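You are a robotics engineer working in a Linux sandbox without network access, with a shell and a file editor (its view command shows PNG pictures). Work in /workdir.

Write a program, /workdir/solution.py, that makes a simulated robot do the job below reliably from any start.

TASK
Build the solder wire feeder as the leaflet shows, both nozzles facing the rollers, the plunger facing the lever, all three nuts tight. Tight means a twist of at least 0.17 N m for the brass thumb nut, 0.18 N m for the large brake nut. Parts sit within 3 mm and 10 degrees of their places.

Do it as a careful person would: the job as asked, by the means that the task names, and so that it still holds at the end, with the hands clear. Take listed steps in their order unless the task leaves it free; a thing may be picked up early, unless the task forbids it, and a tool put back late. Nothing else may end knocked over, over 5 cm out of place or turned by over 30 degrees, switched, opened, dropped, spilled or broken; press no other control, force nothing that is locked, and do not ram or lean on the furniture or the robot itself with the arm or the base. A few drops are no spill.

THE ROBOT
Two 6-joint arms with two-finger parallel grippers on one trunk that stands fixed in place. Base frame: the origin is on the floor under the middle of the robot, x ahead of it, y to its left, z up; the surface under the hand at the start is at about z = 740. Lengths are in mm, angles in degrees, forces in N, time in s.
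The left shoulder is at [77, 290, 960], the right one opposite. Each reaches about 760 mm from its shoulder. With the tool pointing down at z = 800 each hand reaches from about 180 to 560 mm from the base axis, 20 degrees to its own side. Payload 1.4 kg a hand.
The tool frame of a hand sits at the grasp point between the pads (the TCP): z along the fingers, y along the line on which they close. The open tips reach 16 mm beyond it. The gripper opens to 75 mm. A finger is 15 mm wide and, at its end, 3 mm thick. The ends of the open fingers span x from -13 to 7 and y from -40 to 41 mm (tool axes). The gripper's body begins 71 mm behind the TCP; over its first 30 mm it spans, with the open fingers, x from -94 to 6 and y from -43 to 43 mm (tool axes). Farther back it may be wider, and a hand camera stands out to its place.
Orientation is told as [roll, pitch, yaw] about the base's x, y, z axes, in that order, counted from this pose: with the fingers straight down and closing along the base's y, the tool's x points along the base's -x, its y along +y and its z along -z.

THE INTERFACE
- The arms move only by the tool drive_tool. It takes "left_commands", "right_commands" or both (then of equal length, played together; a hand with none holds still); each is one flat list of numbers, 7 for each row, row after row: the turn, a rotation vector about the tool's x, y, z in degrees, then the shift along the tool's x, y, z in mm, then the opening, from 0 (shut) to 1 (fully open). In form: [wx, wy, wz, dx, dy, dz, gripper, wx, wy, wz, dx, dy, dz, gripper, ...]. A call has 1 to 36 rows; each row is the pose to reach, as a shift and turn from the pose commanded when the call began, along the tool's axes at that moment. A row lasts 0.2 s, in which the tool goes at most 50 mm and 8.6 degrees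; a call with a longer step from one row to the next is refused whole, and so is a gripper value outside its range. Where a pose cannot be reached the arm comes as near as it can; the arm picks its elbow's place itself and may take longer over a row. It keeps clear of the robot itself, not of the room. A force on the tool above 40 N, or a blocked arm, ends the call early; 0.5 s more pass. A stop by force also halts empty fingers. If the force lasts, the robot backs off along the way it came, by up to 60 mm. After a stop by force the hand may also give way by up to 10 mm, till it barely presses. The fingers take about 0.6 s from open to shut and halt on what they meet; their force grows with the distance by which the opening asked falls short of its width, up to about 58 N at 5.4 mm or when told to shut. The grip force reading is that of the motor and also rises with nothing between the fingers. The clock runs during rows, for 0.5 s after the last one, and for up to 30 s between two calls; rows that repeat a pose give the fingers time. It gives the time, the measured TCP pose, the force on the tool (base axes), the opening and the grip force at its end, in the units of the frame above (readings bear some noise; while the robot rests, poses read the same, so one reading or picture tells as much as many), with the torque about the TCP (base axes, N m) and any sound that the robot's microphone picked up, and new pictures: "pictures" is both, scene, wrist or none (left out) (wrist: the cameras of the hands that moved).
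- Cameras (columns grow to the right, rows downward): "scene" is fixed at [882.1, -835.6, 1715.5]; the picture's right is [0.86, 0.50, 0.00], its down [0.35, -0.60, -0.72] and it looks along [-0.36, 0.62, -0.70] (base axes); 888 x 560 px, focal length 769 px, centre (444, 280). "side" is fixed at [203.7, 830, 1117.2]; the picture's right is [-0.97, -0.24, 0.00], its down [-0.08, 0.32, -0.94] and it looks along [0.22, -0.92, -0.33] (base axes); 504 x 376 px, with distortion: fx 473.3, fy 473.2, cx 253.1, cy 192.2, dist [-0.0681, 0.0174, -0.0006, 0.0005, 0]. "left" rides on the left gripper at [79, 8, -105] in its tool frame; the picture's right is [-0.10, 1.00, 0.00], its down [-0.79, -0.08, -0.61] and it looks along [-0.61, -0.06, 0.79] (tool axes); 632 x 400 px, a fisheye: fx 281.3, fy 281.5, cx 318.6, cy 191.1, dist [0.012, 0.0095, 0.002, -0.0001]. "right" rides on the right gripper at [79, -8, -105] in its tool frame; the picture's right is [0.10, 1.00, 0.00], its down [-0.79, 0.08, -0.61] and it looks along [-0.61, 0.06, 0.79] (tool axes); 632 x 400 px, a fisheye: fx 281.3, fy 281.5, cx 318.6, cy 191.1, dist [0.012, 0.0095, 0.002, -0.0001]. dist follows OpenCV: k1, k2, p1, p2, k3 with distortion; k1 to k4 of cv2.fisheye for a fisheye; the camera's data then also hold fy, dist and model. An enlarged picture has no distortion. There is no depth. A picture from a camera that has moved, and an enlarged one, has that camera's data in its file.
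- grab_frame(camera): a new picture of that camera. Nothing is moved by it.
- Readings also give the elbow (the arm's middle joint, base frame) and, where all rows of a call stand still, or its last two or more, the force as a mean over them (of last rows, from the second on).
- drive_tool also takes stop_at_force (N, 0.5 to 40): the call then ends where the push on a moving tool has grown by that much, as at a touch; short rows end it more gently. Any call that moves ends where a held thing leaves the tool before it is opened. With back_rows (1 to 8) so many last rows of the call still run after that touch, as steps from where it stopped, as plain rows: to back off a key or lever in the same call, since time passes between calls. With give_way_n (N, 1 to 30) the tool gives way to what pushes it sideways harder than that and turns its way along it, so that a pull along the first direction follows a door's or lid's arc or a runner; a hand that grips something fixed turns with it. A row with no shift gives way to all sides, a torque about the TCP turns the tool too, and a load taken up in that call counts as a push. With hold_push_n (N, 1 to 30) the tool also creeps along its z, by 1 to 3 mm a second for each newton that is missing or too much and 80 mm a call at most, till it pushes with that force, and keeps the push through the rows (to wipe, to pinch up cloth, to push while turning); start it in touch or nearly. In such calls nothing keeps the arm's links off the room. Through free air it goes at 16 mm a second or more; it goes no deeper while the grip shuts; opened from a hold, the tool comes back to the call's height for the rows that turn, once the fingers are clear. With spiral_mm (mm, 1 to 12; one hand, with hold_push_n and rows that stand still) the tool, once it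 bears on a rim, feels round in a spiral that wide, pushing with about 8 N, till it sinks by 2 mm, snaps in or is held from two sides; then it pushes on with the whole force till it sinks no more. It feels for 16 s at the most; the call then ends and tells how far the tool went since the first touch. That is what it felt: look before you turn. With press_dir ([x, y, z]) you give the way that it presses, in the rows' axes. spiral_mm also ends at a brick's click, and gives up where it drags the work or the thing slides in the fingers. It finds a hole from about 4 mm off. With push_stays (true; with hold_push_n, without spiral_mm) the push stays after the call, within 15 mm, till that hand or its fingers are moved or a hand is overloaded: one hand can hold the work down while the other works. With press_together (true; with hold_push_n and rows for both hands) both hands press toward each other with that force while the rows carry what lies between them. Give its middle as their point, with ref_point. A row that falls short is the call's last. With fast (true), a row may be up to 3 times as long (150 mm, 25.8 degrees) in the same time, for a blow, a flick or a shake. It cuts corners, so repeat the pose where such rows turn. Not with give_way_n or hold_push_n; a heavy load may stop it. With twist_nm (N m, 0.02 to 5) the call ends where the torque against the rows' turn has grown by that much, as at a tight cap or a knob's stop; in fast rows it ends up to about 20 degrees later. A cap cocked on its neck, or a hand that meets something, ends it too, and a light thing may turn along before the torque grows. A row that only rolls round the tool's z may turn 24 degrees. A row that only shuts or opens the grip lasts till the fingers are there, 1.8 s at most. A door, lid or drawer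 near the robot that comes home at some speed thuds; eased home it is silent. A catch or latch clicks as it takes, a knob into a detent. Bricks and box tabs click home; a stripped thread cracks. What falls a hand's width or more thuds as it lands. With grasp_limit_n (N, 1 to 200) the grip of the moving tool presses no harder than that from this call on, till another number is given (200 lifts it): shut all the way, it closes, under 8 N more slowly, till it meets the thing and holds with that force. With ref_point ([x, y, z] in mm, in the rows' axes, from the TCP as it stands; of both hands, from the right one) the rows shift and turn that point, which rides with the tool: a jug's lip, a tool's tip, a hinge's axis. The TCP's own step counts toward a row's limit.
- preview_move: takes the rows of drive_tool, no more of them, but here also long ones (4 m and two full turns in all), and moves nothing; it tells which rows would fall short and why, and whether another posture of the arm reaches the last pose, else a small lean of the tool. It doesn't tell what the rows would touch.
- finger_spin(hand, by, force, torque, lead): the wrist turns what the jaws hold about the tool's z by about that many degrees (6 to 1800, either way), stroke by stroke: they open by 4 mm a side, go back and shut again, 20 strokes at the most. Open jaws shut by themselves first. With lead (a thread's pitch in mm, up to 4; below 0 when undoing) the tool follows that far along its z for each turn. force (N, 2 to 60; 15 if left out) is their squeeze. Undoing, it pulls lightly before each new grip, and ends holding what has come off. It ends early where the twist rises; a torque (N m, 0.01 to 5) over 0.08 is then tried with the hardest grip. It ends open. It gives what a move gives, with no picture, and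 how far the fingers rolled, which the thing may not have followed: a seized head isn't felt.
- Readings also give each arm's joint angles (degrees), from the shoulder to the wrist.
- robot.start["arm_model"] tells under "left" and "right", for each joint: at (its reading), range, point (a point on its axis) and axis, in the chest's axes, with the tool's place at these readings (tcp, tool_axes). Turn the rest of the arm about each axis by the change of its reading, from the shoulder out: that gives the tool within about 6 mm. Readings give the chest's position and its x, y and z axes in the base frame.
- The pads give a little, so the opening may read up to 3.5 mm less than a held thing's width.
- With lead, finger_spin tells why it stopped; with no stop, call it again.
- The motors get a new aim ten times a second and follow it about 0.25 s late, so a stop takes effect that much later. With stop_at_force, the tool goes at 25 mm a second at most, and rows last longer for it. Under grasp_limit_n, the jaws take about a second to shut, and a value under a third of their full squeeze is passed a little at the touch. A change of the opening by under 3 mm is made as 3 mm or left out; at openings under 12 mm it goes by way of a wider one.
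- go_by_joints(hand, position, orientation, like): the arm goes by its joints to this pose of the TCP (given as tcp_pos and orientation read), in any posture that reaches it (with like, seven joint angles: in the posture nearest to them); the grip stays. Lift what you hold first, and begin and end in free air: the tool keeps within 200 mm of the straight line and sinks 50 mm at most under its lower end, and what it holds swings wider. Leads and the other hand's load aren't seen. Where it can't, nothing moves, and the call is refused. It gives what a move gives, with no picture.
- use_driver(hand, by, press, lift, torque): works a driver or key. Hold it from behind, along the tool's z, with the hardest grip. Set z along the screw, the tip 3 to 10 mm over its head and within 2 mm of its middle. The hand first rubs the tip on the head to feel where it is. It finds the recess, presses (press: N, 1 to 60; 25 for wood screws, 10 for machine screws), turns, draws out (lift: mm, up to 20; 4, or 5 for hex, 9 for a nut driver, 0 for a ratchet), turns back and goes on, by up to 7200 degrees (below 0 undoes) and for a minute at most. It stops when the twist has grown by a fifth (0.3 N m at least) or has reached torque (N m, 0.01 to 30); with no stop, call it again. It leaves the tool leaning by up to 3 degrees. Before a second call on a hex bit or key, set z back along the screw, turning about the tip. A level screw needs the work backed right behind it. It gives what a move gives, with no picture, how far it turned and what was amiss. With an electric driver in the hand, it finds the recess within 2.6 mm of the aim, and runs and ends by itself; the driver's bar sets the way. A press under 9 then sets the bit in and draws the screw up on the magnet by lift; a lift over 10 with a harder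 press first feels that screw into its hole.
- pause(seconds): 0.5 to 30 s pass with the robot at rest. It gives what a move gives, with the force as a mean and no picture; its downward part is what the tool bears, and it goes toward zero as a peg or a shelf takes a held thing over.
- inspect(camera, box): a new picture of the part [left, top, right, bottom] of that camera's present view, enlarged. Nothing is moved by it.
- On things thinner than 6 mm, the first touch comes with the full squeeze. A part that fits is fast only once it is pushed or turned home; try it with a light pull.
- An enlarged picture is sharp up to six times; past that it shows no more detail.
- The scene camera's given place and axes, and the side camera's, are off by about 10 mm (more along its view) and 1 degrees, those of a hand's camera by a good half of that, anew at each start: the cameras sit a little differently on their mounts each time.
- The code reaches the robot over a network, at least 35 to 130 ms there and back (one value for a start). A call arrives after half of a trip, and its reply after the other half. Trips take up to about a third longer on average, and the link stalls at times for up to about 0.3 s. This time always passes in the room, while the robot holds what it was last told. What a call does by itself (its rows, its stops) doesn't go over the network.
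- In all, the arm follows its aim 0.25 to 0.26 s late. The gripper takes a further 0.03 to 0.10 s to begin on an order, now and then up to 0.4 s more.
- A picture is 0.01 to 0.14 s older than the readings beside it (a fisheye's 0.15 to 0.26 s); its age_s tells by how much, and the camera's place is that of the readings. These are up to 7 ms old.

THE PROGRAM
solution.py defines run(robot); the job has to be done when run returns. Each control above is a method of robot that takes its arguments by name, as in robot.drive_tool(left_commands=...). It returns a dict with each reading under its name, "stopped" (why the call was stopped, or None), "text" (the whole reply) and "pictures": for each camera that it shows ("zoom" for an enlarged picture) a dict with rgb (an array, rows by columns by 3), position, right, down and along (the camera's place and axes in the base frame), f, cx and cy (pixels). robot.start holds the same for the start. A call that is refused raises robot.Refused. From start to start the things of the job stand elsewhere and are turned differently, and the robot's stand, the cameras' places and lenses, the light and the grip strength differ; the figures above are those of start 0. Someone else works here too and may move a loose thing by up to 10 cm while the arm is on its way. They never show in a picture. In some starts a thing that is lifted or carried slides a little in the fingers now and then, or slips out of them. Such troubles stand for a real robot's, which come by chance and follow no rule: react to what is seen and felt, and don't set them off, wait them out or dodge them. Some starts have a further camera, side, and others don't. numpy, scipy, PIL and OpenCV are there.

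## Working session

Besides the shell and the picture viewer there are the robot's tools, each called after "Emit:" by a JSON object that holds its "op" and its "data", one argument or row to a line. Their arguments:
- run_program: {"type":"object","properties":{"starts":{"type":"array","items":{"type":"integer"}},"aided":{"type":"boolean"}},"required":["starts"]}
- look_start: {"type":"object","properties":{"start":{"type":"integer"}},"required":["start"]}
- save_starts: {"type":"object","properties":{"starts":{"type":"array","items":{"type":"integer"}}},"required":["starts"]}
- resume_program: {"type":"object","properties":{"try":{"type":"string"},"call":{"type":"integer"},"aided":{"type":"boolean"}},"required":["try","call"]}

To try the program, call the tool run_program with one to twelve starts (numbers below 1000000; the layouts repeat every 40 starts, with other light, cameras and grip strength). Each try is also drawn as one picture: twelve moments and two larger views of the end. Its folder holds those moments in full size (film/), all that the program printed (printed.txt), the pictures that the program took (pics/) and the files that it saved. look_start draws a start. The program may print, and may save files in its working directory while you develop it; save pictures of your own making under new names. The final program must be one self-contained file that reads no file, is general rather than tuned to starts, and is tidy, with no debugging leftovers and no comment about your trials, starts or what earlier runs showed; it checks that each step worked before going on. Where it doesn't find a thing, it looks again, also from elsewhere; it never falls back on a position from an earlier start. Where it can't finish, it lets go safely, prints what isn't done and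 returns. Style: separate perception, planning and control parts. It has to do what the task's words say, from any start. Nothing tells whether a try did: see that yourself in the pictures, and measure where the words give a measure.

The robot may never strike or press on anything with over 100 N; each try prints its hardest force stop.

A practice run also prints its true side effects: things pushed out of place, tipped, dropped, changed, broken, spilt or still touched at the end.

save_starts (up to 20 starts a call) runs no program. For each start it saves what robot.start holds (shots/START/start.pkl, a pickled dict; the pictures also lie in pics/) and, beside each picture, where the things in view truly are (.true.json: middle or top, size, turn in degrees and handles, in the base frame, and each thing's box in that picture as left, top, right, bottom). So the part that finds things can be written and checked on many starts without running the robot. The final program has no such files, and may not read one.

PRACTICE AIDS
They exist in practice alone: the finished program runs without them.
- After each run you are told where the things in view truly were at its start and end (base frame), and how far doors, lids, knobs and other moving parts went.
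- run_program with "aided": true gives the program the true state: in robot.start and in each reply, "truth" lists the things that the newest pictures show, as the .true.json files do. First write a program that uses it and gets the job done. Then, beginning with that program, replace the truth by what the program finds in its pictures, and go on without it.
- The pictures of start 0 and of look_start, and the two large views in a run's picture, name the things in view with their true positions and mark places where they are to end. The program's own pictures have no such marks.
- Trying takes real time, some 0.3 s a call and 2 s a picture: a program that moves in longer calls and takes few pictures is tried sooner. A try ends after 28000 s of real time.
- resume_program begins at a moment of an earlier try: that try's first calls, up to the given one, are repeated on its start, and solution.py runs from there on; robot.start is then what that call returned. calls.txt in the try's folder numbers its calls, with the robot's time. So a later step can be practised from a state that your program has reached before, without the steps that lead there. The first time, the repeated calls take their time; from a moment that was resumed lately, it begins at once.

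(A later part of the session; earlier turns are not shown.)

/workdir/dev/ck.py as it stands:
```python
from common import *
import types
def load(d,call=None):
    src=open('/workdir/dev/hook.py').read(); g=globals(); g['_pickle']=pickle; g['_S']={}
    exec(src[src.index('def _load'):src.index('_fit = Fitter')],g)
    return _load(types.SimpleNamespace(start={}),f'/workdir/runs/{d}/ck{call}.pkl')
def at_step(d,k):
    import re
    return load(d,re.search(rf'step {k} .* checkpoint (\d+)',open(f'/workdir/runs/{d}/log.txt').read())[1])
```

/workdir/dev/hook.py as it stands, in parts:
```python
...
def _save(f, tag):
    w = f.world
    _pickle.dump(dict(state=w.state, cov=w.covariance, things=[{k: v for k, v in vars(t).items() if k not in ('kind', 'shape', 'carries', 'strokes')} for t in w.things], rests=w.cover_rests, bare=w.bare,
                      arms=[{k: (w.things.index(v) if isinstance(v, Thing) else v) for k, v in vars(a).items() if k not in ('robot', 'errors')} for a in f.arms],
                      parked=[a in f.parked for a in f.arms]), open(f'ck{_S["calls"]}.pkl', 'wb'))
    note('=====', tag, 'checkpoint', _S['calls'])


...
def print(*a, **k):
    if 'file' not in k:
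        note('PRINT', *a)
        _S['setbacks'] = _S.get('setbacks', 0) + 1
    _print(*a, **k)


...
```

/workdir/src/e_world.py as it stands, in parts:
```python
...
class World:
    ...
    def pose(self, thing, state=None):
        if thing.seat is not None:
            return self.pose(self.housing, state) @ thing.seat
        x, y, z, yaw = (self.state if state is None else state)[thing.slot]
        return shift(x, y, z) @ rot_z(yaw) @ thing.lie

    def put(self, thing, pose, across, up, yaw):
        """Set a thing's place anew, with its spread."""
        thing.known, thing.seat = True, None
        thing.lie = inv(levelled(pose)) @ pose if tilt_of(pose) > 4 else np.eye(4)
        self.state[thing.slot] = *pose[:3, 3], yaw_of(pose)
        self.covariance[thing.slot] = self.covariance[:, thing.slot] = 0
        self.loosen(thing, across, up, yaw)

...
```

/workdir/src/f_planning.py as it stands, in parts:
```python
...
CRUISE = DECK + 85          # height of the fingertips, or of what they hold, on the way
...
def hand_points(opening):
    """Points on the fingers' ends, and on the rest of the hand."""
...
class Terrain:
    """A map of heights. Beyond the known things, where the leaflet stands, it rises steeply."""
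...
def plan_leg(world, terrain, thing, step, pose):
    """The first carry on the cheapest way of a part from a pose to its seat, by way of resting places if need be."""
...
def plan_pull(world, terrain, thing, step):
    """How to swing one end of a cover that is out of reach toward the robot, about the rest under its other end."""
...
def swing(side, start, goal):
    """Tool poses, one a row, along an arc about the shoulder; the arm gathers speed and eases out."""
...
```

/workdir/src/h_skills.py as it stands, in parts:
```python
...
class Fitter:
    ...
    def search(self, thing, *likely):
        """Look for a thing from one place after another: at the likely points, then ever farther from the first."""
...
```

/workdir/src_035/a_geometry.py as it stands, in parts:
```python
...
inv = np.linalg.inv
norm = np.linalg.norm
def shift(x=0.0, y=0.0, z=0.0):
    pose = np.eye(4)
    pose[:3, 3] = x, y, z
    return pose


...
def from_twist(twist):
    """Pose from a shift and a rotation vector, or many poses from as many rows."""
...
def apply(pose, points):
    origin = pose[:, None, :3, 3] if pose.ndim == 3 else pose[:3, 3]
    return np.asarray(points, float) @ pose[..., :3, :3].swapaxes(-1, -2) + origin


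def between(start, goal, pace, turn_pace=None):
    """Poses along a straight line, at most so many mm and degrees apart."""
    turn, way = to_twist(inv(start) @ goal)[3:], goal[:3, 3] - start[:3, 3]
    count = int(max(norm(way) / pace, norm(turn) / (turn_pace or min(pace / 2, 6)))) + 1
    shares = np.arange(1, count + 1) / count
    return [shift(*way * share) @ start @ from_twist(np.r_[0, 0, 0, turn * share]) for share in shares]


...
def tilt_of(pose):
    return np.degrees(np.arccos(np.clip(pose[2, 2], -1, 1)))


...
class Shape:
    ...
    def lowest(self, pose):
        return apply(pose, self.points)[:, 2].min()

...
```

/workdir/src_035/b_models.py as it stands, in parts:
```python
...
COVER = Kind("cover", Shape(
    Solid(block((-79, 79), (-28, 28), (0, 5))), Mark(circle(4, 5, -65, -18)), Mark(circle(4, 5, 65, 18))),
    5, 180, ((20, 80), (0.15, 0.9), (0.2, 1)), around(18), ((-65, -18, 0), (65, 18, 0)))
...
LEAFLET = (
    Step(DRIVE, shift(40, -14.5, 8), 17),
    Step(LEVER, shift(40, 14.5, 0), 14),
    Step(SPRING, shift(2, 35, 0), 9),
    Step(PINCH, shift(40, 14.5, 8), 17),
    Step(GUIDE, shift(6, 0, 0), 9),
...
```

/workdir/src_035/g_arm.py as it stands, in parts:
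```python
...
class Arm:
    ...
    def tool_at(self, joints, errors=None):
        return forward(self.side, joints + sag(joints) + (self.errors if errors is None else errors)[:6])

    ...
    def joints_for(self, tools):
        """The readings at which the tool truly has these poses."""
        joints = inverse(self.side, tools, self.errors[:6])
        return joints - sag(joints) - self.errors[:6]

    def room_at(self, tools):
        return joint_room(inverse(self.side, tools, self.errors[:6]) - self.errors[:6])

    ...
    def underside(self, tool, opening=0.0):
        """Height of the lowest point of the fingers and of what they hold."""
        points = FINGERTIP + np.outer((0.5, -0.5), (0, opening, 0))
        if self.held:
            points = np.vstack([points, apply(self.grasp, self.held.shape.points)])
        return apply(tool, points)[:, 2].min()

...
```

```bash
cd /workdir; sed -i "s/'carries', 'strokes')/'carries', 'strokes', 'pulls')/" dev/hook.py; for s in 401 441; do echo == $s; awk '/step 8/{f=1} /step 9|Traceback/{f=0} f' runs/038_start$s/log.txt | sed -E 's/ +/ /g; s/ [0-9]+r\]/]/' | cut -c1-175; done
```

```text
== 401
[281 428s] ===== step 8 cover checkpoint 281
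[281 428s] leg right w56 tilt38 tip[-20. 0. 4.] final=False cost6.06 to[250. -60. 740.] q[ 27. 69. 47. 28. 66. -30.]->[ 38. 17. 150. -18. 60. -42.] right 5.08
[283 452s] fit#151 sight COVER s=0.64 n=251
[283 452s] fit#152 sight COVER s=0.97 n=402
[283 452s] PRINT Setback: the cover does not lie as expected.
[285 456s] leg right w56 tilt38 tip[0. 0. 4.] final=False cost5.90 to[250. -60. 740.] q[ 28. 70. 46. 27. 67. -27.]->[ 41. 19. 148. -19. 61. -38.] left 5.82
[290 497s] fit#153 sight COVER s=0.81 n=388
[290 497s] fit#154 sight COVER s=0.98 n=508
[290 497s] close view [11.2 1. 5.96] [590.38 29.25 752.09] 66.35 [21. 65. 55. 17. 90. 3.]
[290 497s] leg right w56 tilt38 tip[-20. 0. 4.] final=False cost6.02 to[250. -60. 740.] q[ 27. 68. 49. 27. 66. -29.]->[ 38. 17. 150. -18. 60. -42.] right 5.42
[295 532s] fit#155 sight COVER s=0.61 n=233
[295 532s] fit#156 sight COVER s=0.96 n=387
[295 532s] close view [-10.12 -2.6 -6.42] [580.28 26.66 745.69] 65.69 [25. 54. 77. -2. 88. 3.]
[297 537s] hook [ 2.11 0.17 -1. -0.12 0.54 -0. ]
[298 543s] hook end [ 1.04 0.46 -0.69]
[300 546s] fit#157 sight COVER s=0.65 n=245
[300 546s] fit#158 sight COVER s=0.95 n=355
[300 546s] pulled [ 2.12 5.35 -4.32 0. 0. -8.71]
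[300 546s] leg right w56 tilt20 tip[-68. 0. -2.] final=True cost5.78 to[289. 89. 802.] q[32. 66. 51. 38. 87. -1.]->[ 71. 41. 85. 47. 109. 85.] left 5.84
[302 572s] fit#159 sight COVER s=0.96 n=427
[304 576s] reached [ 0.6 -0.52 0.22 0.16 0.22 0.19]
[305 576s] fit#160 sight COVER s=0.96 n=440
[305 576s] seen [ 1.31 -0.3 1.14 0.2 0.22 0.31]
[306 578s] closed [ 1.31 -0.3 1.14 0.2 0.22 0.31] 55.20 [-4.2 -3.1 4. ]
[308 580s] fit#161 sight_held COVER s=0.92 n=358
[308 580s] grasp [-0.61 -0.63 -1.17 -0.01 0.71 -0.62]
[310 586s] fit#162 sight_housing BASE8 s=0.52 n=61
[310 586s] fit#163 sight_housing BASE8 s=0.75 n=103
[311 586s] fit#164 sight_held COVER s=0.96 n=375
[311 586s] seat [-1.65 -1.3 30.54 -0.23 0.29 0.27] slide [0.54 0.15 0.12 0.26 0.78 0.55]
[313 589s] fit#165 sight_housing BASE8 s=0.77 n=22
[313 589s] PRINT Setback: the housing is not where it was.
[315 596s] fit#166 sight_held COVER s=0.93 n=361
[316 599s] set down [-0.08 1.91 -1.01 0.14 0.1 0.88] [-4.9 -2.7 3.1]
[324 625s] fit#167 identify BASE8 s=0.83 n=1070
[325 625s] fit#168 identify BASE8 s=0.85 n=1218
[325 625s] found housing [339.72 83.72 774.18] [-0.01 0. 1. ] 0.85 1218 751
[327 632s] fit#169 identify COVER s=0.99 n=220
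[328 632s] fit#170 identify COVER s=0.99 n=430
[328 632s] found cover [589.42 36.36 750.71] [0. 0. 1.] 0.99 430 435
[328 632s] leg right w56 tilt38 tip[0. 0. 4.] final=False cost5.81 to[250. -60. 740.] q[32. 67. 52. 18. 85. -1.]->[ 41. 19. 148. -19. 61. -38.] left 5.45
[330 660s] fit#171 sight COVER s=0.98 n=336
[330 660s] close view [-1.89 -1.92 -0.59] [587.86 34.9 750.37] 38.79 [ 36. 62. 59. 23. 91. -40.]
[334 667s] hook [ 0.68 -0.34 1.1 -0.06 -0.05 0.01]
[336 675s] hook end [-0.91 1.23 -1.71]
[338 678s] fit#172 sight COVER s=0.25 n=109
[338 678s] fit#173 sight COVER s=0.58 n=248
[338 678s] fit#174 sight COVER s=0.95 n=400
[338 678s] pulled [-10.37 16.59 -1.17 -6.02 3.11 -12.18]
[338 678s] leg left w56 tilt30 tip[-68. 0. 3.] final=False cost9.32 up[0. 0.1 1. ]>[0. 0. 1.] to[490. 180. 740.] q[ 33. 54. 78. 20. 110. 26.]->[ 15. 28. 130. -9. 90. 3.] left 
[340 710s] fit#175 sight COVER s=0.95 n=366
[340 710s] close view [ 1.06 -2.08 -1.5 ] [594.21 40.21 748.92] 176.24 [20. 58. 73. -2. 89. 2.]
[344 716s] hook [-0.69 0.24 -0.68 0.03 -0.15 0.03]
[345 723s] hook end [ 0.58 -0.76 0.97]
[347 726s] fit#176 sight COVER s=0.81 n=160
[347 726s] fit#177 sight COVER s=0.84 n=164
[347 726s] fit#178 sight COVER s=0.95 n=185
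[347 726s] pulled [-0.4 9.45 -4.15 -6.04 3.07 11.37]
[347 726s] leg left w56 tilt20 tip[-68. 0. -2.] final=True cost5.74 to[298. 93. 801.] q[28. 60. 64. 35. 93. 13.]->[ 50. 3. 142. 18. 102. 41.] right 7.51
[349 759s] fit#179 sight COVER s=0.97 n=448
[352 765s] reached [-0.89 0.24 0.25 0.07 -0.18 0.14]
[353 765s] fit#180 sight COVER s=0.95 n=430
[353 765s] seen [-0.52 -0.42 0.23 0.13 -0.18 0.3 ]
[354 766s] closed [-0.52 -0.42 0.23 0.13 -0.18 0.3 ] 55.40 [ 3.4 -0.3 6.3]
[356 768s] fit#181 sight_held COVER s=0.94 n=364
[356 768s] grasp [-0.11 -0.43 0.21 0.03 -0.04 -0.45]
[358 775s] fit#182 sight_housing BASE8 s=0.84 n=215
[359 775s] fit#183 sight_held COVER s=0.95 n=370
[359 775s] seat [-1.67 1.86 31.65 0.13 0.16 0.02] slide [ 0.03 0.06 -0.13 0.11 -0.01 0.44]
[361 778s] fit#184 sight_housing BASE8 s=0.76 n=39
[362 778s] fit#185 sight_held COVER s=0.95 n=292
[362 778s] seat [ 0.95 -1.71 14.41 -0.19 -0.03 -0.13] slide [-0.01 0.06 -0.11 0.11 0. 0.44]
[364 782s] plunge [-0.21 -0.23 -6.86 -0.15 -0.14 -0.08] [-0.5 -1. 1.2]
[365 782s] fit#186 sight_housing BASE8 s=0.81 n=79
[366 782s] fit#187 sight_held COVER s=0.96 n=175
[366 782s] seat [-0.71 -0.59 5.42 -0.12 -0.06 -0.1 ] slide [-0.05 0.07 -0.16 0.1 0.02 0.44]
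[366 782s] CONTACT cover 0.92 -7.55
[367 784s] TEXT drive_tool stopped in row 4 (left hand): the force on the tool changed by as much as was asked; the commanded pose now lies on the row's line, as far along as 
[367 784s] down [-0.94 0.21 0.9 0.01 0.02 -0.06] [-1.2 1.8 3.9]
[368 784s] fit#188 sight_housing BASE8 s=0.79 n=87
[369 784s] fit#189 sight_held COVER s=0.91 n=128
[369 784s] seat [-1.01 -0.56 0.27 0.09 0.07 -0.03] slide [-0.04 0.04 -0.06 0.1 0.02 0.43]
[369 784s] BOTTOM cover 1.16 0.32
[369 784s] INSERTED cover 1
[373 789s] fit#190 sight_housing BASE8 s=0.88 n=211
[374 789s] fit#191 sight_seated COVER s=0.96 n=375
[374 789s] seated [ 1.36 0.18 0.77 0.04 -0.11 -0.25] eye [189.08 -2.95 116.83]
== 441
[295 430s] ===== step 8 cover checkpoint 295
[295 430s] leg right w56 tilt38 tip[-20. 0. 4.] final=False cost6.06 to[250. -60. 740.] q[ 27. 69. 47. 28. 65. -30.]->[ 38. 17. 150. -18. 60. -42.] right 5.07
[296 454s] TEXT drive_tool stops so far: 1, the hardest at 40 N
[297 454s] fit#159 sight COVER s=0.63 n=267
[297 454s] fit#160 sight COVER s=0.96 n=424
[297 454s] close view [-11.86 -2.02 -6.99] [579.62 29.7 746.38] 66.13 [25. 56. 69. 9. 89. 4.]
[297 454s] leg right w56 tilt38 tip[0. 0. 4.] final=False cost5.93 to[250. -60. 740.] q[ 28. 71. 45. 27. 67. -28.]->[ 41. 19. 148. -19. 61. -38.] left 5.81
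[298 483s] TEXT drive_tool stops so far: 1, the hardest at 40 N
[299 484s] TEXT drive_tool stops so far: 1, the hardest at 40 N
[300 491s] TEXT drive_tool stops so far: 1, the hardest at 40 N
[301 494s] TEXT drive_tool stops so far: 1, the hardest at 40 N
[302 494s] fit#161 sight COVER s=0.65 n=307
[302 494s] fit#162 sight COVER s=0.98 n=483
[302 494s] close view [11.02 -1.36 6.76] [590.52 28.53 753.03] 66.57 [21. 65. 56. 17. 91. 3.]
[302 494s] leg right w56 tilt38 tip[-20. 0. 4.] final=False cost6.02 to[250. -60. 740.] q[ 26. 68. 49. 27. 65. -30.]->[ 38. 17. 150. -18. 60. -42.] right 5.43
[303 516s] TEXT drive_tool stops so far: 1, the hardest at 40 N
[304 517s] TEXT drive_tool stops so far: 1, the hardest at 40 N
[305 524s] TEXT drive_tool stops so far: 1, the hardest at 40 N
[306 526s] TEXT drive_tool stops so far: 1, the hardest at 40 N
[307 526s] fit#163 sight COVER s=0.64 n=264
[307 526s] fit#164 sight COVER s=0.95 n=410
[307 526s] close view [-9.97 -1.01 -7.05] [580.57 27.53 746. ] 65.87 [25. 56. 70. 8. 87. 3.]
[308 529s] TEXT drive_tool stops so far: 1, the hardest at 40 N
[309 530s] TEXT drive_tool stops so far: 1, the hardest at 40 N
[310 532s] TEXT drive_tool stops so far: 1, the hardest at 40 N
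[310 532s] hook [-0.59 0.29 -0.19 0.01 -0.07 0. ]
[311 538s] TEXT drive_tool stops so far: 1, the hardest at 40 N
[311 538s] hook end [ 0.36 -0.52 -1.73]
[312 541s] TEXT drive_tool stops so far: 1, the hardest at 40 N
[313 541s] fit#165 sight COVER s=0.77 n=308
[313 541s] fit#166 sight COVER s=0.97 n=388
[313 541s] pulled [-0.25 5.61 -4.52 0. 0. -9.2 ]
[313 541s] leg right w56 tilt20 tip[-68. 0. -2.] final=True cost5.79 to[289. 89. 802.] q[32. 66. 50. 39. 87. -1.]->[ 71. 41. 85. 47. 109. 85.] left 5.80
[314 569s] TEXT drive_tool stops so far: 1, the hardest at 40 N
[315 569s] fit#167 sight COVER s=0.96 n=435
[316 571s] TEXT drive_tool stops so far: 1, the hardest at 40 N
[317 572s] TEXT drive_tool stops so far: 1, the hardest at 40 N
[318 574s] TEXT drive_tool stops so far: 1, the hardest at 40 N
[318 574s] reached [ 0.96 -0.23 -0.43 -0.06 0.15 -0.06]
[319 574s] fit#168 sight COVER s=0.94 n=437
[319 574s] seen [ 2.87 0.2 2.09 -0.07 0.15 -0.09]
[320 576s] TEXT drive_tool stops so far: 1, the hardest at 40 N
[321 577s] TEXT drive_tool stops so far: 1, the hardest at 40 N
[321 577s] closed [-0.33 -0.01 -1.17 -0.06 0. -0.11] 55.40 [-6.3 -2.7 0.5]
[322 579s] TEXT drive_tool stops so far: 1, the hardest at 40 N
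[323 579s] fit#169 sight_held COVER s=0.92 n=356
[323 579s] grasp [-0.39 0.16 1.95 -0.03 0.53 0.19]
[324 585s] TEXT drive_tool stops so far: 1, the hardest at 40 N
[325 585s] fit#170 sight_housing BASE8 s=0.76 n=157
[326 585s] fit#171 sight_held COVER s=0.96 n=368
[326 585s] seat [-0.7 -0.53 30.13 -0.55 -0.19 -0.27] slide [-0.63 -0.12 -2.59 0.03 0.61 -0.2 ]
[327 587s] TEXT drive_tool stops so far: 1, the hardest at 40 N
[328 587s] fit#172 sight_housing BASE8 s=0.56 n=27
[328 587s] fit#173 sight_housing BASE8 s=0.68 n=37
[328 587s] fit#174 sight_housing BASE8 s=0.68 n=36
[328 587s] PRINT Setback: the housing is not where it was.
[329 595s] TEXT drive_tool stops so far: 1, the hardest at 40 N
[330 595s] fit#175 sight_held COVER s=0.93 n=356
[331 598s] TEXT drive_tool stops so far: 1, the hardest at 40 N
[331 598s] set down [ 2.37 0.22 -0.53 -0.32 -0.57 0.68] [3.3 2.6 4.1]
[332 599s] TEXT drive_tool stops so far: 1, the hardest at 40 N
[333 601s] TEXT drive_tool stops so far: 1, the hardest at 40 N
[334 608s] TEXT drive_tool stops so far: 1, the hardest at 40 N
[335 610s] TEXT drive_tool stops so far: 1, the hardest at 40 N
[336 616s] TEXT drive_tool stops so far: 1, the hardest at 40 N
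[337 616s] fit#176 identify BASE8 s=0.90 n=1052
[338 616s] fit#177 identify BASE8 s=0.91 n=1148
[338 616s] found housing [338.87 84.04 775.38] [-0. -0. 1.] 0.91 1148 667
[339 622s] TEXT drive_tool stops so far: 1, the hardest at 40 N
[340 622s] fit#178 identify COVER s=0.99 n=220
[341 622s] fit#179 identify COVER s=1.00 n=433
[341 622s] found cover [593.83 36.45 752.17] [-0. -0. 1.] 1.00 433 435
[341 622s] leg right w56 tilt38 tip[0. 0. 4.] final=False cost5.84 to[250. -60. 740.] q[32. 69. 49. 19. 85. -2.]->[ 41. 19. 148. -19. 61. -38.] left 5.58
[342 650s] TEXT drive_tool stops so far: 1, the hardest at 40 N
[343 650s] fit#180 sight COVER s=0.99 n=344
[343 650s] close view [-1.76 -2.41 -0.39] [592.5 34.51 752.02] 38.31 [ 36. 63. 57. 24. 92. -40.]
[344 653s] TEXT drive_tool stops so far: 1, the hardest at 40 N
[345 654s] TEXT drive_tool stops so far: 1, the hardest at 40 N
[346 656s] TEXT drive_tool stops so far: 1, the hardest at 40 N
[346 656s] hook [-1.65 1.89 -0.56 0.05 0.1 -0.04]
[347 663s] TEXT drive_tool stops so far: 1, the hardest at 40 N
[347 663s] hook end [-0.5 0.13 -2.19]
[348 666s] TEXT drive_tool stops so far: 1, the hardest at 40 N
[349 666s] fit#181 sight COVER s=0.59 n=260
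[349 666s] fit#182 sight COVER s=0.60 n=266
[349 666s] fit#183 sight COVER s=0.96 n=429
[349 666s] pulled [-7.49 12.52 -1.05 -5.91 3.48 -7.51]
[349 666s] leg left w56 tilt30 tip[-68. 0. 3.] final=False cost8.68 up[0.1 0.1 1. ]>[0. 0. 1.] to[490. 180. 740.] q[ 34. 55. 76. 22. 113. 31.]->[ 15. 28. 130. -9. 90. 3.] righ
[350 692s] TEXT drive_tool stops so far: 1, the hardest at 40 N
[351 694s] TEXT drive_tool stops so far: 1, the hardest at 40 N
[352 701s] TEXT drive_tool stops so far: 1, the hardest at 40 N
[353 704s] TEXT drive_tool stops so far: 1, the hardest at 40 N
[354 704s] fit#184 sight COVER s=0.85 n=364
[354 704s] close view [-8.8 -4.2 -5.77] [585.62 40.97 745.3 ] 179.61 [ 36. 49. 83. 7. 90. -39.]
[355 706s] TEXT drive_tool stops so far: 1, the hardest at 40 N
[356 707s] TEXT drive_tool stops so far: 1, the hardest at 40 N
[357 709s] TEXT drive_tool stops so far: 1, the hardest at 40 N
[357 709s] hook [-0.67 -0.93 1.36 0.2 -0.19 -0.04]
[358 716s] TEXT drive_tool stops so far: 1, the hardest at 40 N
[359 718s] TEXT drive_tool stops so far: 1, the hardest at 40 N
[359 718s] hook end [ -0.92 -28.68 0.05]
[360 721s] TEXT drive_tool stops so far: 1, the hardest at 40 N
[361 721s] fit#185 sight COVER s=0.36 n=162
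[361 721s] fit#186 sight COVER s=0.95 n=425
[361 721s] pulled [-0.88 21.91 0.15 -0.77 -1.53 14.27]
[361 721s] leg left w56 tilt20 tip[-20. 0. 2.] final=True cost3.10 up[0.1 0.1 1. ]>[0. 0. 1.] to[298. 92. 801.] q[ 28. 70. 44. 44. 101. 13.]->[ 44. 10. 133. 20. 101. 35.] left
[362 742s] TEXT drive_tool stops so far: 1, the hardest at 40 N
[363 745s] TEXT drive_tool stops so far: 1, the hardest at 40 N
[364 752s] TEXT drive_tool stops so far: 1, the hardest at 40 N
[365 754s] TEXT drive_tool stops so far: 1, the hardest at 40 N
[366 754s] fit#187 sight COVER s=0.95 n=396
[367 756s] TEXT drive_tool stops so far: 1, the hardest at 40 N
[368 757s] TEXT drive_tool stops so far: 1, the hardest at 40 N
[369 760s] TEXT drive_tool stops so far: 1, the hardest at 40 N
[369 760s] reached [-3.56 -0.07 -1.56 0.08 -0.4 -0.16]
[370 760s] fit#188 sight COVER s=0.95 n=431
[370 760s] seen [-2.58 -1.09 -1.04 -0.07 -0.32 -0.17]
[371 761s] TEXT drive_tool stops so far: 1, the hardest at 40 N
[372 762s] TEXT drive_tool stops so far: 1, the hardest at 40 N
[372 762s] closed [ 1.15 0.31 0.53 -0.05 0.22 -0.21] 54.90 [-5.7 3. 1. ]
[373 764s] TEXT drive_tool stops so far: 1, the hardest at 40 N
[374 764s] fit#189 sight_held COVER s=0.95 n=386
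[374 764s] grasp [-1. 0.09 -0.5 2.31 1.56 0.12]
[375 770s] TEXT drive_tool stops so far: 1, the hardest at 40 N
[376 770s] fit#190 sight_housing BASE8 s=0.76 n=364
[377 770s] fit#191 sight_held COVER s=0.91 n=380
[377 770s] seat [-2.69 1.64 31.54 0.42 0.27 -1.24] slide [ 0.46 -0.69 -0.31 -2.21 1.6 0.69]
[378 773s] TEXT drive_tool stops so far: 1, the hardest at 40 N
[379 773s] fit#192 sight_housing BASE8 s=0.82 n=372
[380 773s] fit#193 sight_held COVER s=0.93 n=388
[380 773s] seat [ 1.37 0.51 13.68 0.08 0.15 0.82] slide [ 0.48 -0.71 -0.33 -2.25 1.51 0.71]
[381 775s] TEXT drive_tool stops so far: 1, the hardest at 40 N
[382 776s] TEXT drive_tool stops so far: 1, the hardest at 40 N
[382 776s] plunge [-0.87 -0.31 -7.76 0.1 0.25 -0.06] [-2.3 3.2 0.7]
[383 776s] fit#194 sight_housing BASE8 s=0.73 n=349
[384 776s] fit#195 sight_held COVER s=0.92 n=374
[384 776s] seat [-1.03 -0.48 4.17 0.33 0.47 -0.05] slide [ 0.46 -0.69 -0.32 -2.29 1.51 0.71]
[384 776s] CONTACT cover 1.14 -8.40
[385 779s] TEXT drive_tool stops so far: 1, the hardest at 40 N | stopped in row 4 (left hand): the force on the tool changed by as much as was asked; the commanded pose now l
[385 779s] down [-0.02 -0.09 0.87 0.28 0.31 -0.23] [-2.9 1. 3.1]
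[386 779s] fit#196 sight_housing BASE8 s=0.75 n=401
[387 779s] fit#197 sight_held COVER s=0.89 n=360
[387 779s] seat [ 0.68 -0.45 0.67 0.35 0.11 -0.01] slide [ 0.53 -0.7 -0.32 -2.3 1.27 0.71]
[387 779s] BOTTOM cover 0.81 0.69
[387 779s] INSERTED cover 1
[388 781s] TEXT drive_tool stops so far: 1, the hardest at 40 N
[389 783s] TEXT drive_tool stops so far: 1, the hardest at 40 N
[390 784s] TEXT drive_tool stops so far: 1, the hardest at 40 N
[391 784s] fit#198 sight_housing BASE8 s=0.76 n=418
[392 784s] fit#199 sight_seated COVER s=0.96 n=423
[392 784s] seated [-0.37 0.38 1.03 -0.06 0.25 0.01] eye [134.88 -13.83 116.11]
[393 790s] TEXT drive_tool stops so far: 1, the hardest at 40 N
```

```bash
cd /workdir; grep -E "^ *35[89]\b" runs/038_start441/calls.txt | cut -c1-200; python3 - <<'EOF'
import glob,re
rows=[]
for d in sorted(glob.glob('runs/0*_start*')):
    r,s=d[5:8],d.split('start')[1]
    if r not in('029','032','034','037','038') or not s.isdigit() or (r,s)==('037','401'): continue
    t=open(d+'/log.txt').read()
    m=re.search(r'step 8 cover(.*?)(step 9|\Z)',t,re.S)
    if not m: continue
    out=[]
    for l in m[1].split('\n'):
        if ' leg None' in l: out.append('None/'+l.split()[-1])
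        elif ' leg ' in l:
            k=re.search(r'leg (\w)\w+ w56 tilt(\d+) tip\[ *(-?\d+).*final=(\w)\w+ cost([\d.]+).*q\[ *-?\d+\. +-?\d+\. +(\d+).*\](.*)',l)
            out.append(f"{k[1]}t{k[2]}x{k[3]}{'' if k[4]=='T' else 'STAGE'} e{k[6]} {k[5]}/{k[7].split()[-1] if k[7].strip() else '-'}")
        elif 'pulled' in l: out.append('PULL')
        elif 'Setback' in l: out.append('SB:'+l.split('Setback: the ')[1][:22])
        elif 'INSERTED' in l: out.append('in'+l.split()[-1])
    rows.append((int(s)%40,r,s,' | '.join(out)))
for x in sorted(rows):
    if x[3].count('|')>1 or not x[3].endswith('in1') or float(re.search(r'([\d.]+)/',x[3])[1])>3.3: print(*x)
EOF
cd dev; python3 fv.py 3 0.6 038_start401 163 165 184
```

```text
358 716.3 s drive_tool
359 717.5 s drive_tool
1 034 321 rt38x-20STAGE e46 6.09/5.10 | rt38x0STAGE e45 5.95/5.86 | rt38x-20STAGE e48 6.04/5.68 | PULL | lt15x-68 e43 6.04/5.09 | lt46x0STAGE e44 6.41/6.06 | PULL | lt12x0 e37 5.07/8.68 | in1
1 038 401 rt38x-20STAGE e47 6.06/5.08 | SB:cover does not lie as  | rt38x0STAGE e46 5.90/5.82 | rt38x-20STAGE e49 6.02/5.42 | PULL | rt20x-68 e51 5.78/5.84 | SB:housing is not where i | rt38x0STAGE e52 5.81/5.45 | PULL | lt30x-68STAGE e78 9.32/6.04 | PULL | lt20x-68 e64 5.74/7.51 | in1
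1 038 441 rt38x-20STAGE e47 6.06/5.07 | rt38x0STAGE e45 5.93/5.81 | rt38x-20STAGE e49 6.02/5.43 | PULL | rt20x-68 e50 5.79/5.80 | SB:housing is not where i | rt38x0STAGE e49 5.84/5.58 | PULL | lt30x-68STAGE e76 8.68/4.81 | PULL | lt20x-20 e44 3.10/4.61 | in1
2 034 322 None/5.66 | PULL | rt38x-68 e50 3.65/4.37 | in1
2 037 402 None/5.72 | PULL | rt38x-68 e37 4.32/4.40 | in1
3 034 323 rt39x-68 e36 5.36/4.69 | PULL | rt31x-68 e55 3.41/4.03 | in1
3 038 403 rt39x-68 e36 5.27/4.58 | PULL | rt30x-68 e53 3.10/4.24 | in1
6 038 406 rt30x0 e56 2.45/3.34 | in2
7 032 287 None/7.72 | PULL | lt46x-68 e47 4.18/4.54 | in1
7 037 407 None/8.36 | PULL | lt46x-68 e45 4.24/4.57 | in1
8 034 328 rt47x-68 e44 5.77/4.80 | PULL | rt38x-68 e53 3.41/4.35 | in1
8 037 408 rt47x-68 e44 5.78/4.74 | PULL | rt38x-68 e50 3.43/4.36 | in1
16 034 336 None/5.36 | PULL | lt38x-68 e44 3.46/4.20 | in1
16 037 416 None/5.24 | PULL | lt38x-68 e52 3.59/5.18 | in1
17 034 337 lt46x-68 e49 4.22/4.36 | in1
21 032 301 None/5.19 | PULL | lt46x-68 e47 4.11/4.45 | in1
21 037 421 None/5.18 | PULL | lt38x-68 e48 3.67/4.38 | in1
22 029 262 None/9.51 | PULL | None/4.57 | PULL | rt31x-68 e47 3.39/4.06 | in1
22 038 422 None/9.34 | PULL | rt32x-68 e42 4.25/4.66 | in1
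23 029 263 None/4.76 | SB:cover does not lie as  | None/4.93 | PULL | rt31x-68 e49 3.33/4.04 | in1
23 032 303 None/4.68 | SB:cover does not lie as  | None/4.93 | PULL | rt31x-68 e50 3.32/4.04 | in1
23 037 423 None/4.68 | None/4.90 | PULL | rt31x-68 e54 3.29/3.93 | in1
24 032 264 None/4.33 | rt31x-20 e39 3.64/4.04 | in1
26 032 266 lt46x-68 e46 4.20/4.50 | in1
26 037 426 lt46x-68 e46 4.18/4.54 | in1
32 032 272 rt38x-20 e33 4.71/4.15 | PULL | rt38x0 e47 2.86/4.35 | in1
35 032 275 rt23x-68 e45 3.86/4.16 | in1
35 037 435 rt46x-20 e34 5.10/4.23 | PULL | rt38x0 e44 2.90/3.59 | in1
35 038 475 rt23x-68 e44 3.86/4.21 | SB:cover did not come up  | rt32x-68 e43 4.18/4.17 | PULL | rt38x0 e53 2.76/8.52 | in5
38 034 358 None/6.30 | PULL | rt39x-68 e45 4.42/4.78 | in1
38 037 438 None/6.49 | PULL | rt46x-68 e41 4.49/4.64 | in1
39 029 239 lt38x-68 e53 3.67/4.35 | in1
39 032 279 lt38x-68 e53 3.67/4.36 | SB:cover has slipped. | lt46x-68 e45 4.22/4.68 | SB:cover does not lie as  | lt46x-68 e44 3.93/4.37 | in1
39 037 439 lt38x-68 e53 3.67/4.36 | in1
```

View /workdir/dev/m.png

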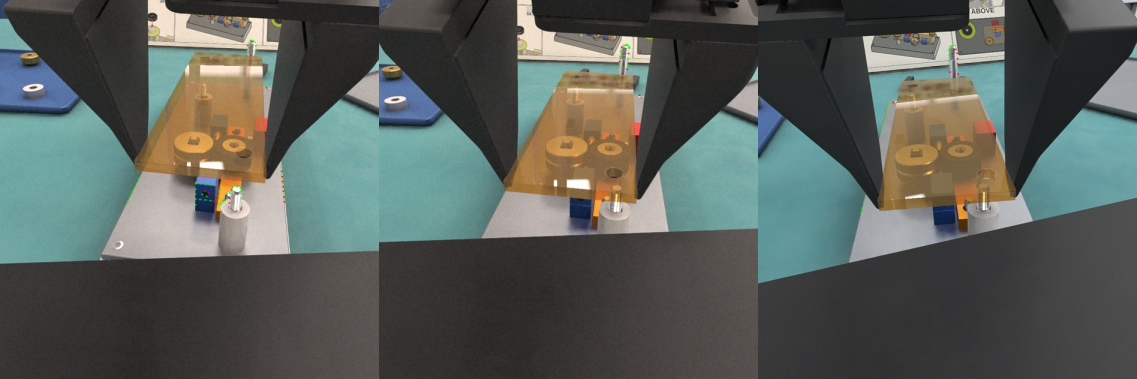

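```bash
cd /workdir/dev; cat > t9.py <<'EOF'
from ck import *
for k in range(9):
    w=at_step('038_start422',k).world; print(k,w.state[w.housing.slot].round(1),end='; ')
EOF
python3 t9.py; cd ..; echo; F='s/ +/ /g; s/ [0-9]+r\]/]/'; echo == 422; awk '/step 8/{f=1} /step 9|Traceback/{f=0} f' runs/038_start422/log.txt | grep -E "housing|hook|pulled|plunge|down|leg" | sed -E "$F" | cut -c1-150 | head -20; for s in 412 441; do echo == $s; grep -v "N$" runs/038_start$s/log.txt | grep -m1 -B4 -A3 "stops so far" | sed -E "$F" | cut -c1-200; done; echo; grep -v "N$" runs/038_start412/log.txt | grep -B3 "PRINT Setb" | sed -E "$F" | cut -c1-170
```

```text
0 [ 450.7   69.1  774.1 -171.9]; 1 [ 451.    69.   774.1 -171.9]; 2 [ 451.5   69.3  774.2 -172. ]; 3 [ 451.3   69.   774.2 -172.3]; 4 [ 451.4   69.1  774.2 -172.3]; 5 [ 448.6   71.6  774.2 -171.8]; 6 [ 448.5   71.5  774.2 -172. ]; 7 [ 448.6   71.2  774.2 -172.1]; 8 [ 448.3   71.4  774.3 -172.1]; 
== 422
[305 473s] leg None right 9.34
[309 491s] hook [-0.53 -0.58 -0.99 0.14 -0.01 0.14]
[310 497s] hook end [ 0.18 -0.69 -2.45]
[312 500s] pulled [ -1.49 14.85 -1.79 0. 0. -11.45]
[312 500s] leg right w56 tilt32 tip[-68. 0. -2.] final=True cost4.25 to[407. 66. 801.] q[ 12. 73. 42. 43. 69. -57.]->[ 59. 43. 86. 43. 118. 45.] right
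[322 530s] fit#167 sight_housing BASE8 s=0.29 n=155
[322 530s] fit#168 sight_housing BASE8 s=0.81 n=461
[325 533s] fit#171 sight_housing BASE8 s=0.76 n=426
[327 535s] plunge [-0.16 -0.31 -7.63 0.05 -0.06 -0.1 ] [0.2 0.7 1.5]
[328 535s] fit#173 sight_housing BASE8 s=0.86 n=372
[330 538s] down [ 0.14 -0.64 -1.03 -0.18 -0.03 -0.12] [-1.2 0.1 4.9]
[331 538s] fit#175 sight_housing BASE8 s=0.81 n=379
[336 543s] fit#177 sight_housing BASE8 s=0.81 n=416
== 412
[555 912s] fit#227 sight_held SPOOL s=0.11 n=61
[555 912s] PRINT Setback: the spool did not come up in the fingers.
[557 917s] fit#228 sight_held SPOOL s=0.04 n=26
[557 917s] fit#229 sight_held SPOOL s=0.20 n=108
[558 921s] TEXT drive_tool stops so far: 1, the hardest at 45 N | stopped in row 9 (left hand): the force on the tool passed its limit at 45 N (the readings are from after the stop); the commanded pos
[558 921s] set down [-0.33 -0.33 13.68 -0.03 -0.01 -0.2 ] [ 1. -0.5 4.8]
[562 928s] fit#230 identify SPOOL s=0.99 n=206
[563 928s] fit#231 identify SPOOL s=0.86 n=551
== 441
[270 400s] fit#146 sight SLEEVE s=1.00 n=208
[272 404s] reached [ 2.01 0.14 -0.67 0.03 0.39 0.17]
[273 404s] fit#147 sight SLEEVE s=0.96 n=202
[273 404s] seen [ 2.89 1.09 -0.31 0.03 0.39 0.17]
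[275 407s] TEXT drive_tool stops so far: 1, the hardest at 40 N | stopped in row 1 (right hand): the force on the tool passed its limit at 40 N (the readings are from after the stop); the commanded po
[275 407s] closed [-1.13 -0.36 -0.83 0.11 -0.05 -0.39] 13.80 [ 3.2 -0.3 3. ]
[277 408s] fit#148 sight_held SLEEVE s=0.98 n=123
[277 408s] grasp [0.1 0.13 0.26 0.71 0.65 0.36]

[330 506s] seen [-1.6 0.22 -1.63 -0.04 -0.27 -0.18]
[332 509s] closed [ 0.15 0.07 0.19 -0.04 -0.32 -0.18] 23.80 [ 0.1 -0.7 -0.1]
[333 510s] TEXT drive_tool stopped in row 5 (left hand): the held thing left the tool; the commanded pose is now the measured one
[333 510s] PRINT Setback: the brass nut did not come up in the fingers.
--
[554 912s] TEXT drive_tool stopped in row 6 (left hand): the held thing left the tool; the commanded pose is now the measured one
[555 912s] fit#226 sight_held SPOOL s=0.10 n=53
[555 912s] fit#227 sight_held SPOOL s=0.11 n=61
[555 912s] PRINT Setback: the spool did not come up in the fingers.
```

```bash
cd /workdir/dev; cat > t9.py <<'EOF'
import sys
from ck import *
np.set_printoptions(suppress=True,precision=0,linewidth=200)
for d in sys.argv[1:]:
    f=at_step(d,8); w=f.world; th=w.cover; T=Terrain(w,th); p=plan_pull(w,T,th,LEAFLET[8]); leg=plan_leg(w,T,th,LEAFLET[8],w.pose(th))
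    S=apply(w.pose(w.housing),w.housing.shape.samples[:,:3]); out=[]
    for s in np.linspace(0,1,5):
        tool=p.start+s*(p.end-p.start); H=apply(tool,hand_points(0)[1]); D=norm(H[:,None]-S,axis=2); i,j=np.unravel_index(D.argmin(),D.shape)
        out.append(int(D.min()))
    print(d,p.arm.name,round(p.cost,2),leg and round(leg.cost,2),'len',int(norm((p.end-p.start)[:3,3])),'lean',int(180-tilt_of(p.start)),'clear',out,'tool pt',apply(inv(tool),S[j]),'housing pt',w.housing.shape.samples[j,:3],flush=True)
EOF
nproc; for d in 038_start422 029_start262 038_start441 037_start402 037_start407 037_start408 037_start416 037_start421 037_start423 037_start438 038_start403 037_start435; do echo $d; done | xargs -P 4 -n 3 python3 t9.py | sort | tee p0.txt
```

```text
2
029_start262 right 9.51 None len 55 lean 50 clear [101, 102, 104, 107, 109] tool pt [208.  -3. -61.] housing pt [-106.   50.   -1.]
037_start402 right 5.72 None len 46 lean 46 clear [54, 45, 38, 30, 24] tool pt [ 126.  -35. -130.] housing pt [-25. -20.  39.]
037_start407 left 8.36 None len 46 lean 54 clear [73, 64, 55, 47, 39] tool pt [ -6. -84. -81.] housing pt [125.  48.  -6.]
037_start408 right 4.74 5.78 len 46 lean 50 clear [76, 66, 55, 45, 35] tool pt [-12.  83. -74.] housing pt [123.  45.  -1.]
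037_start416 left 5.24 None len 46 lean 41 clear [73, 70, 68, 67, 66] tool pt [105.  70. -49.] housing pt [-86. -49.  -0.]
037_start421 left 5.18 None len 46 lean 46 clear [37, 28, 22, 19, 18] tool pt [-104.  -60.  -57.] housing pt [-105.  -50.   -0.]
037_start423 right 4.68 None len 46 lean 41 clear [79, 73, 66, 59, 53] tool pt [ -9. 101. -67.] housing pt [ 59. -50.  -1.]
037_start435 right 4.23 5.1 len 36 lean 35 clear [67, 63, 60, 56, 53] tool pt [126.  72. -92.] housing pt [  1. -52.  -6.]
037_start438 right 6.49 None len 46 lean 46 clear [59, 48, 37, 26, 17] tool pt [-73.  65. -69.] housing pt [-122.   50.   -0.]
038_start403 right 4.58 5.27 len 46 lean 41 clear [55, 45, 36, 30, 26] tool pt [ -2.  71. -52.] housing pt [-123.  -47.   -0.]
038_start422 right 9.34 None len 55 lean 54 clear [131, 124, 119, 116, 113] tool pt [-120.  157.  -49.] housing pt [-122.   50.   -0.]
038_start441 right 5.07 6.06 len 46 lean 41 clear [95, 88, 81, 76, 70] tool pt [ 65.  88. -65.] housing pt [-122.   50.   -1.]
```

```bash
cd /workdir; F='s/ +/ /g; s/ [0-9]+r\]/]/'; awk '/^\[31[3-9] |^\[32[0-6] /' runs/038_start422/log.txt | sed -E "$F" | cut -c1-170;  awk '/^\[30[0-4] /' runs/038_start422/log.txt | sed -E "$F" | cut -c1-150; ls runs/038_start422/film | tr '\n' ' '; cd dev; python3 fv.py 3 0.55 038_start422 163 166 168
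```

```text
[314 516s] fit#164 sight COVER s=0.97 n=415
[316 520s] reached [-0.53 -1.31 0.19 0.39 -0.09 0.07]
[317 520s] fit#165 sight COVER s=0.98 n=392
[317 520s] seen [ 0.43 -0.78 0.87 0.5 -0.05 0.26]
[318 522s] closed [ 0.43 -0.78 0.87 0.5 -0.05 0.26] 54.80 [-1.2 0.6 2.5]
[320 524s] fit#166 sight_held COVER s=0.96 n=331
[320 524s] grasp [ 0.5 -0.38 -0.41 0.29 -0.12 -0.94]
[322 530s] fit#167 sight_housing BASE8 s=0.29 n=155
[322 530s] fit#168 sight_housing BASE8 s=0.81 n=461
[323 530s] fit#169 sight_held COVER s=0.63 n=215
[323 530s] fit#170 sight_held COVER s=0.92 n=311
[323 530s] seat [-4.95 -6.04 27.01 -0.35 1.32 -3.57] slide [-0.43 0.92 0.71 0.27 1.16 0.85]
[325 533s] fit#171 sight_housing BASE8 s=0.76 n=426
[326 533s] fit#172 sight_held COVER s=0.91 n=308
[326 533s] seat [ 0.84 0.14 17.41 0.22 -0.24 -0.5 ] slide [-0.48 0.93 0.75 0.26 1.17 0.86]
[300 468s] fit#159 sight_held SLEEVE s=0.85 n=90
[300 468s] seat [-0.24 -0.69 -0.07 -0.14 -0.12 -0.01] slide [-0.77 -0.1 -1.14 -0.25 0.19 0.03]
[300 468s] BOTTOM spacer sleeve 0.73 -0.07
[300 468s] INSERTED spacer sleeve 1
[304 473s] fit#160 sight_housing BASE7 s=0.85 n=644
00_0s.png 01_29s.png 02_52s.png 03_76s.png 04_101s.png 05_131s.png 06_176s.png 07_221s.png 08_280s.png 09_360s.png 10_450s.png 11_551s.png 
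```

View /workdir/dev/m.png

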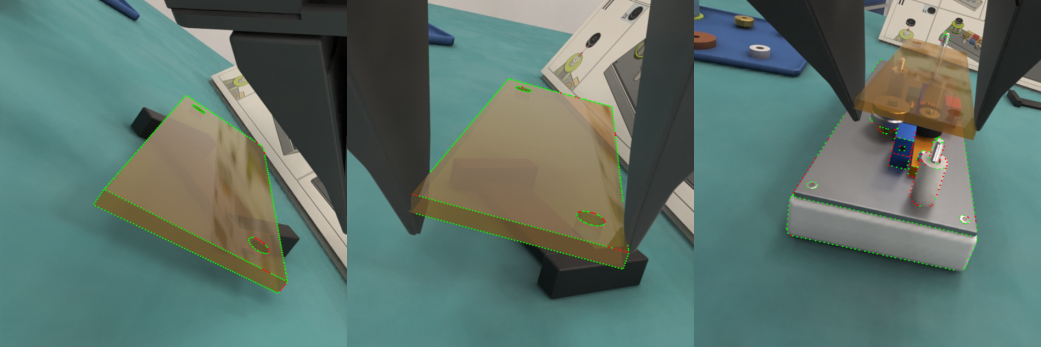

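```bash
cd /workdir/dev; cat > t10.py <<'EOF'
from ck import *
np.set_printoptions(suppress=True,precision=0,linewidth=200)
f=at_step('038_start422',8); w=f.world; th=w.cover; arm=f.arms[1]
T=Terrain(w,th); p=plan_pull(w,T,th,LEAFLET[8]); th.moved=True
w.put(th,p.outcome@from_twist(np.array([-1.49,14.85,-1.79,0,0,-11.45])),1,1,1)
leg=plan_leg(w,Terrain(w,th),th,LEAFLET[8],w.pose(th)); print(leg.cost)
arm.held,arm.grasp=th,inv(leg.grip.tool)
tool=shift(z=28)@leg.start@leg.grip.tool; goal=shift(z=32)@leg.end@leg.grip.tool
up,over=(shift(z=max(CRUISE-arm.underside(q),0))@q for q in (tool,goal))
stud=apply(w.pose(w.housing),(-88,20,60))
for t in between(tool,up,18)+swing(arm.side,up,over):
    q=arm.joints_for(t); c=arm.tool_at(q)@arm.grasp
    print(q,int(arm.room_at(t)),'low',int(COVER.shape.lowest(c)),'stud in cover',apply(inv(c),stud))
EOF
python3 t10.py; sed -n 1,70p ../src/c_kinematics.py | grep -E "^[A-Z_]+ =|clip"
```

```text
4.247156097904234
[ 12.  70.  37.  51.  69. -57.] 9 low 796 stud in cover [ 84. 169.  38.]
[ 12.  70.  33.  54.  69. -57.] 6 low 812 stud in cover [ 84. 169.  22.]
[ 12.  71.  28.  59.  69. -57.] 1 low 828 stud in cover [ 84. 169.   6.]
[ 12.  70.  27.  61.  69. -57.] 0 low 844 stud in cover [ 86. 167. -10.]
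[ 12.  68.  27.  63.  69. -57.] 0 low 859 stud in cover [ 88. 164. -25.]
[ 14.  68.  27.  62.  71. -53.] 0 low 860 stud in cover [ 67. 163. -27.]
[ 18.  61.  40.  53.  75. -45.] 13 low 861 stud in cover [ 35. 149. -27.]
[ 22.  57.  49.  47.  79. -37.] 21 low 861 stud in cover [ 10. 130. -27.]
[ 25.  53.  55.  43.  84. -29.] 28 low 861 stud in cover [ -8. 106. -27.]
[ 29.  50.  60.  41.  88. -22.] 33 low 861 stud in cover [-18.  81. -27.]
[ 33.  48.  65.  39.  93. -15.] 37 low 861 stud in cover [-20.  56. -27.]
[37. 46. 68. 39. 97. -7.] 41 low 861 stud in cover [-15.  32. -27.]
[ 40.  44.  71.  39. 102.   1.] 44 low 861 stud in cover [ -3.  10. -27.]
[ 44.  43.  74.  40. 106.   9.] 45 low 861 stud in cover [ 15.  -7. -27.]
[ 48.  41.  76.  42. 110.  17.] 43 low 861 stud in cover [ 38. -20. -27.]
[ 51.  40.  77.  45. 113.  26.] 40 low 861 stud in cover [ 66. -27. -27.]
[ 54.  39.  78.  48. 115.  33.] 37 low 861 stud in cover [ 90. -28. -27.]
[ 57.  39.  79.  51. 117.  39.] 34 low 861 stud in cover [109. -25. -27.]
[ 58.  38.  79.  53. 118.  43.] 33 low 861 stud in cover [122. -22. -27.]
[ 59.  38.  80.  54. 118.  45.] 32 low 861 stud in cover [129. -20. -27.]
DOWN = np.diag([-1.0, 1.0, -1.0, 1.0])
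STRAIGHT = np.degrees(np.arctan2(-FOREARM[0], FOREARM[2]))      # elbow angle at full reach
LOWEST = np.array([-140, -80, STRAIGHT + 13, -86, 6, -116])
HIGHEST = np.array([165, 110, 165, 86, 174, 116])
STRETCHED = 52              # elbow angle under which friction spoils both the aim and the force reading
FRICTION_LAG = np.array([0.08, 0.24, 0.14, 0.46, 0.52, 0.53])   # how far each motor stays behind its aim
BACKLASH = np.array([0.15, 0.03, 0.02, 0.03, 0.1, 0.06])        # how far each link stays behind its motor
    bend = np.arccos(np.clip(cosine, -1, np.cos(np.radians(lowest[2] - STRAIGHT))))
    return np.clip(np.stack(joints, -1), lowest, highest)
```

```bash
cd /workdir/dev; cat > t10.py <<'EOF'
from ck import *
np.set_printoptions(suppress=True,precision=0,linewidth=200)
f=at_step('038_start422',8); w=f.world; th=w.cover; arm=f.arms[1]; print([a.name for a in f.parked])
p=plan_pull(w,Terrain(w,th),th,LEAFLET[8])
tool=arm.tool; goal=shift(z=30)@p.start
up,over=(shift(z=max(CRUISE-arm.underside(q),0))@q for q in (tool,goal))
S=apply(w.pose(w.housing),w.housing.shape.samples[:,:3]); out=[]
for t in between(tool,up,18)+swing(arm.side,up,over)+between(over,goal,14):
    t=arm.tool_at(arm.joints_for(t)); H=apply(t,np.vstack(hand_points(0))); out.append((int(norm(H[:,None]-S,axis=2).min()),int(H[:,2].min())))
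print(out)
EOF
python3 t10.py; cd ..; grep -E "^ *(30[4-7]|32[01]) " runs/038_start422/calls.txt | tr '\n' ';'
```

```text
['left']
[(13, 827), (28, 842), (43, 858), (43, 855), (58, 852), (57, 848), (57, 846), (65, 844), (63, 843), (71, 843), (86, 843), (94, 844), (106, 845), (123, 847), (144, 849), (161, 851), (175, 853), (185, 853), (189, 852), (183, 840), (175, 827), (167, 814), (159, 802), (152, 789), (145, 776)]
304 473.2 s inspect;305 473.5 s inspect;306 486.6 s drive_tool;307 486.7 s inspect;320 523.8 s inspect;321 530.1 s drive_tool;
```

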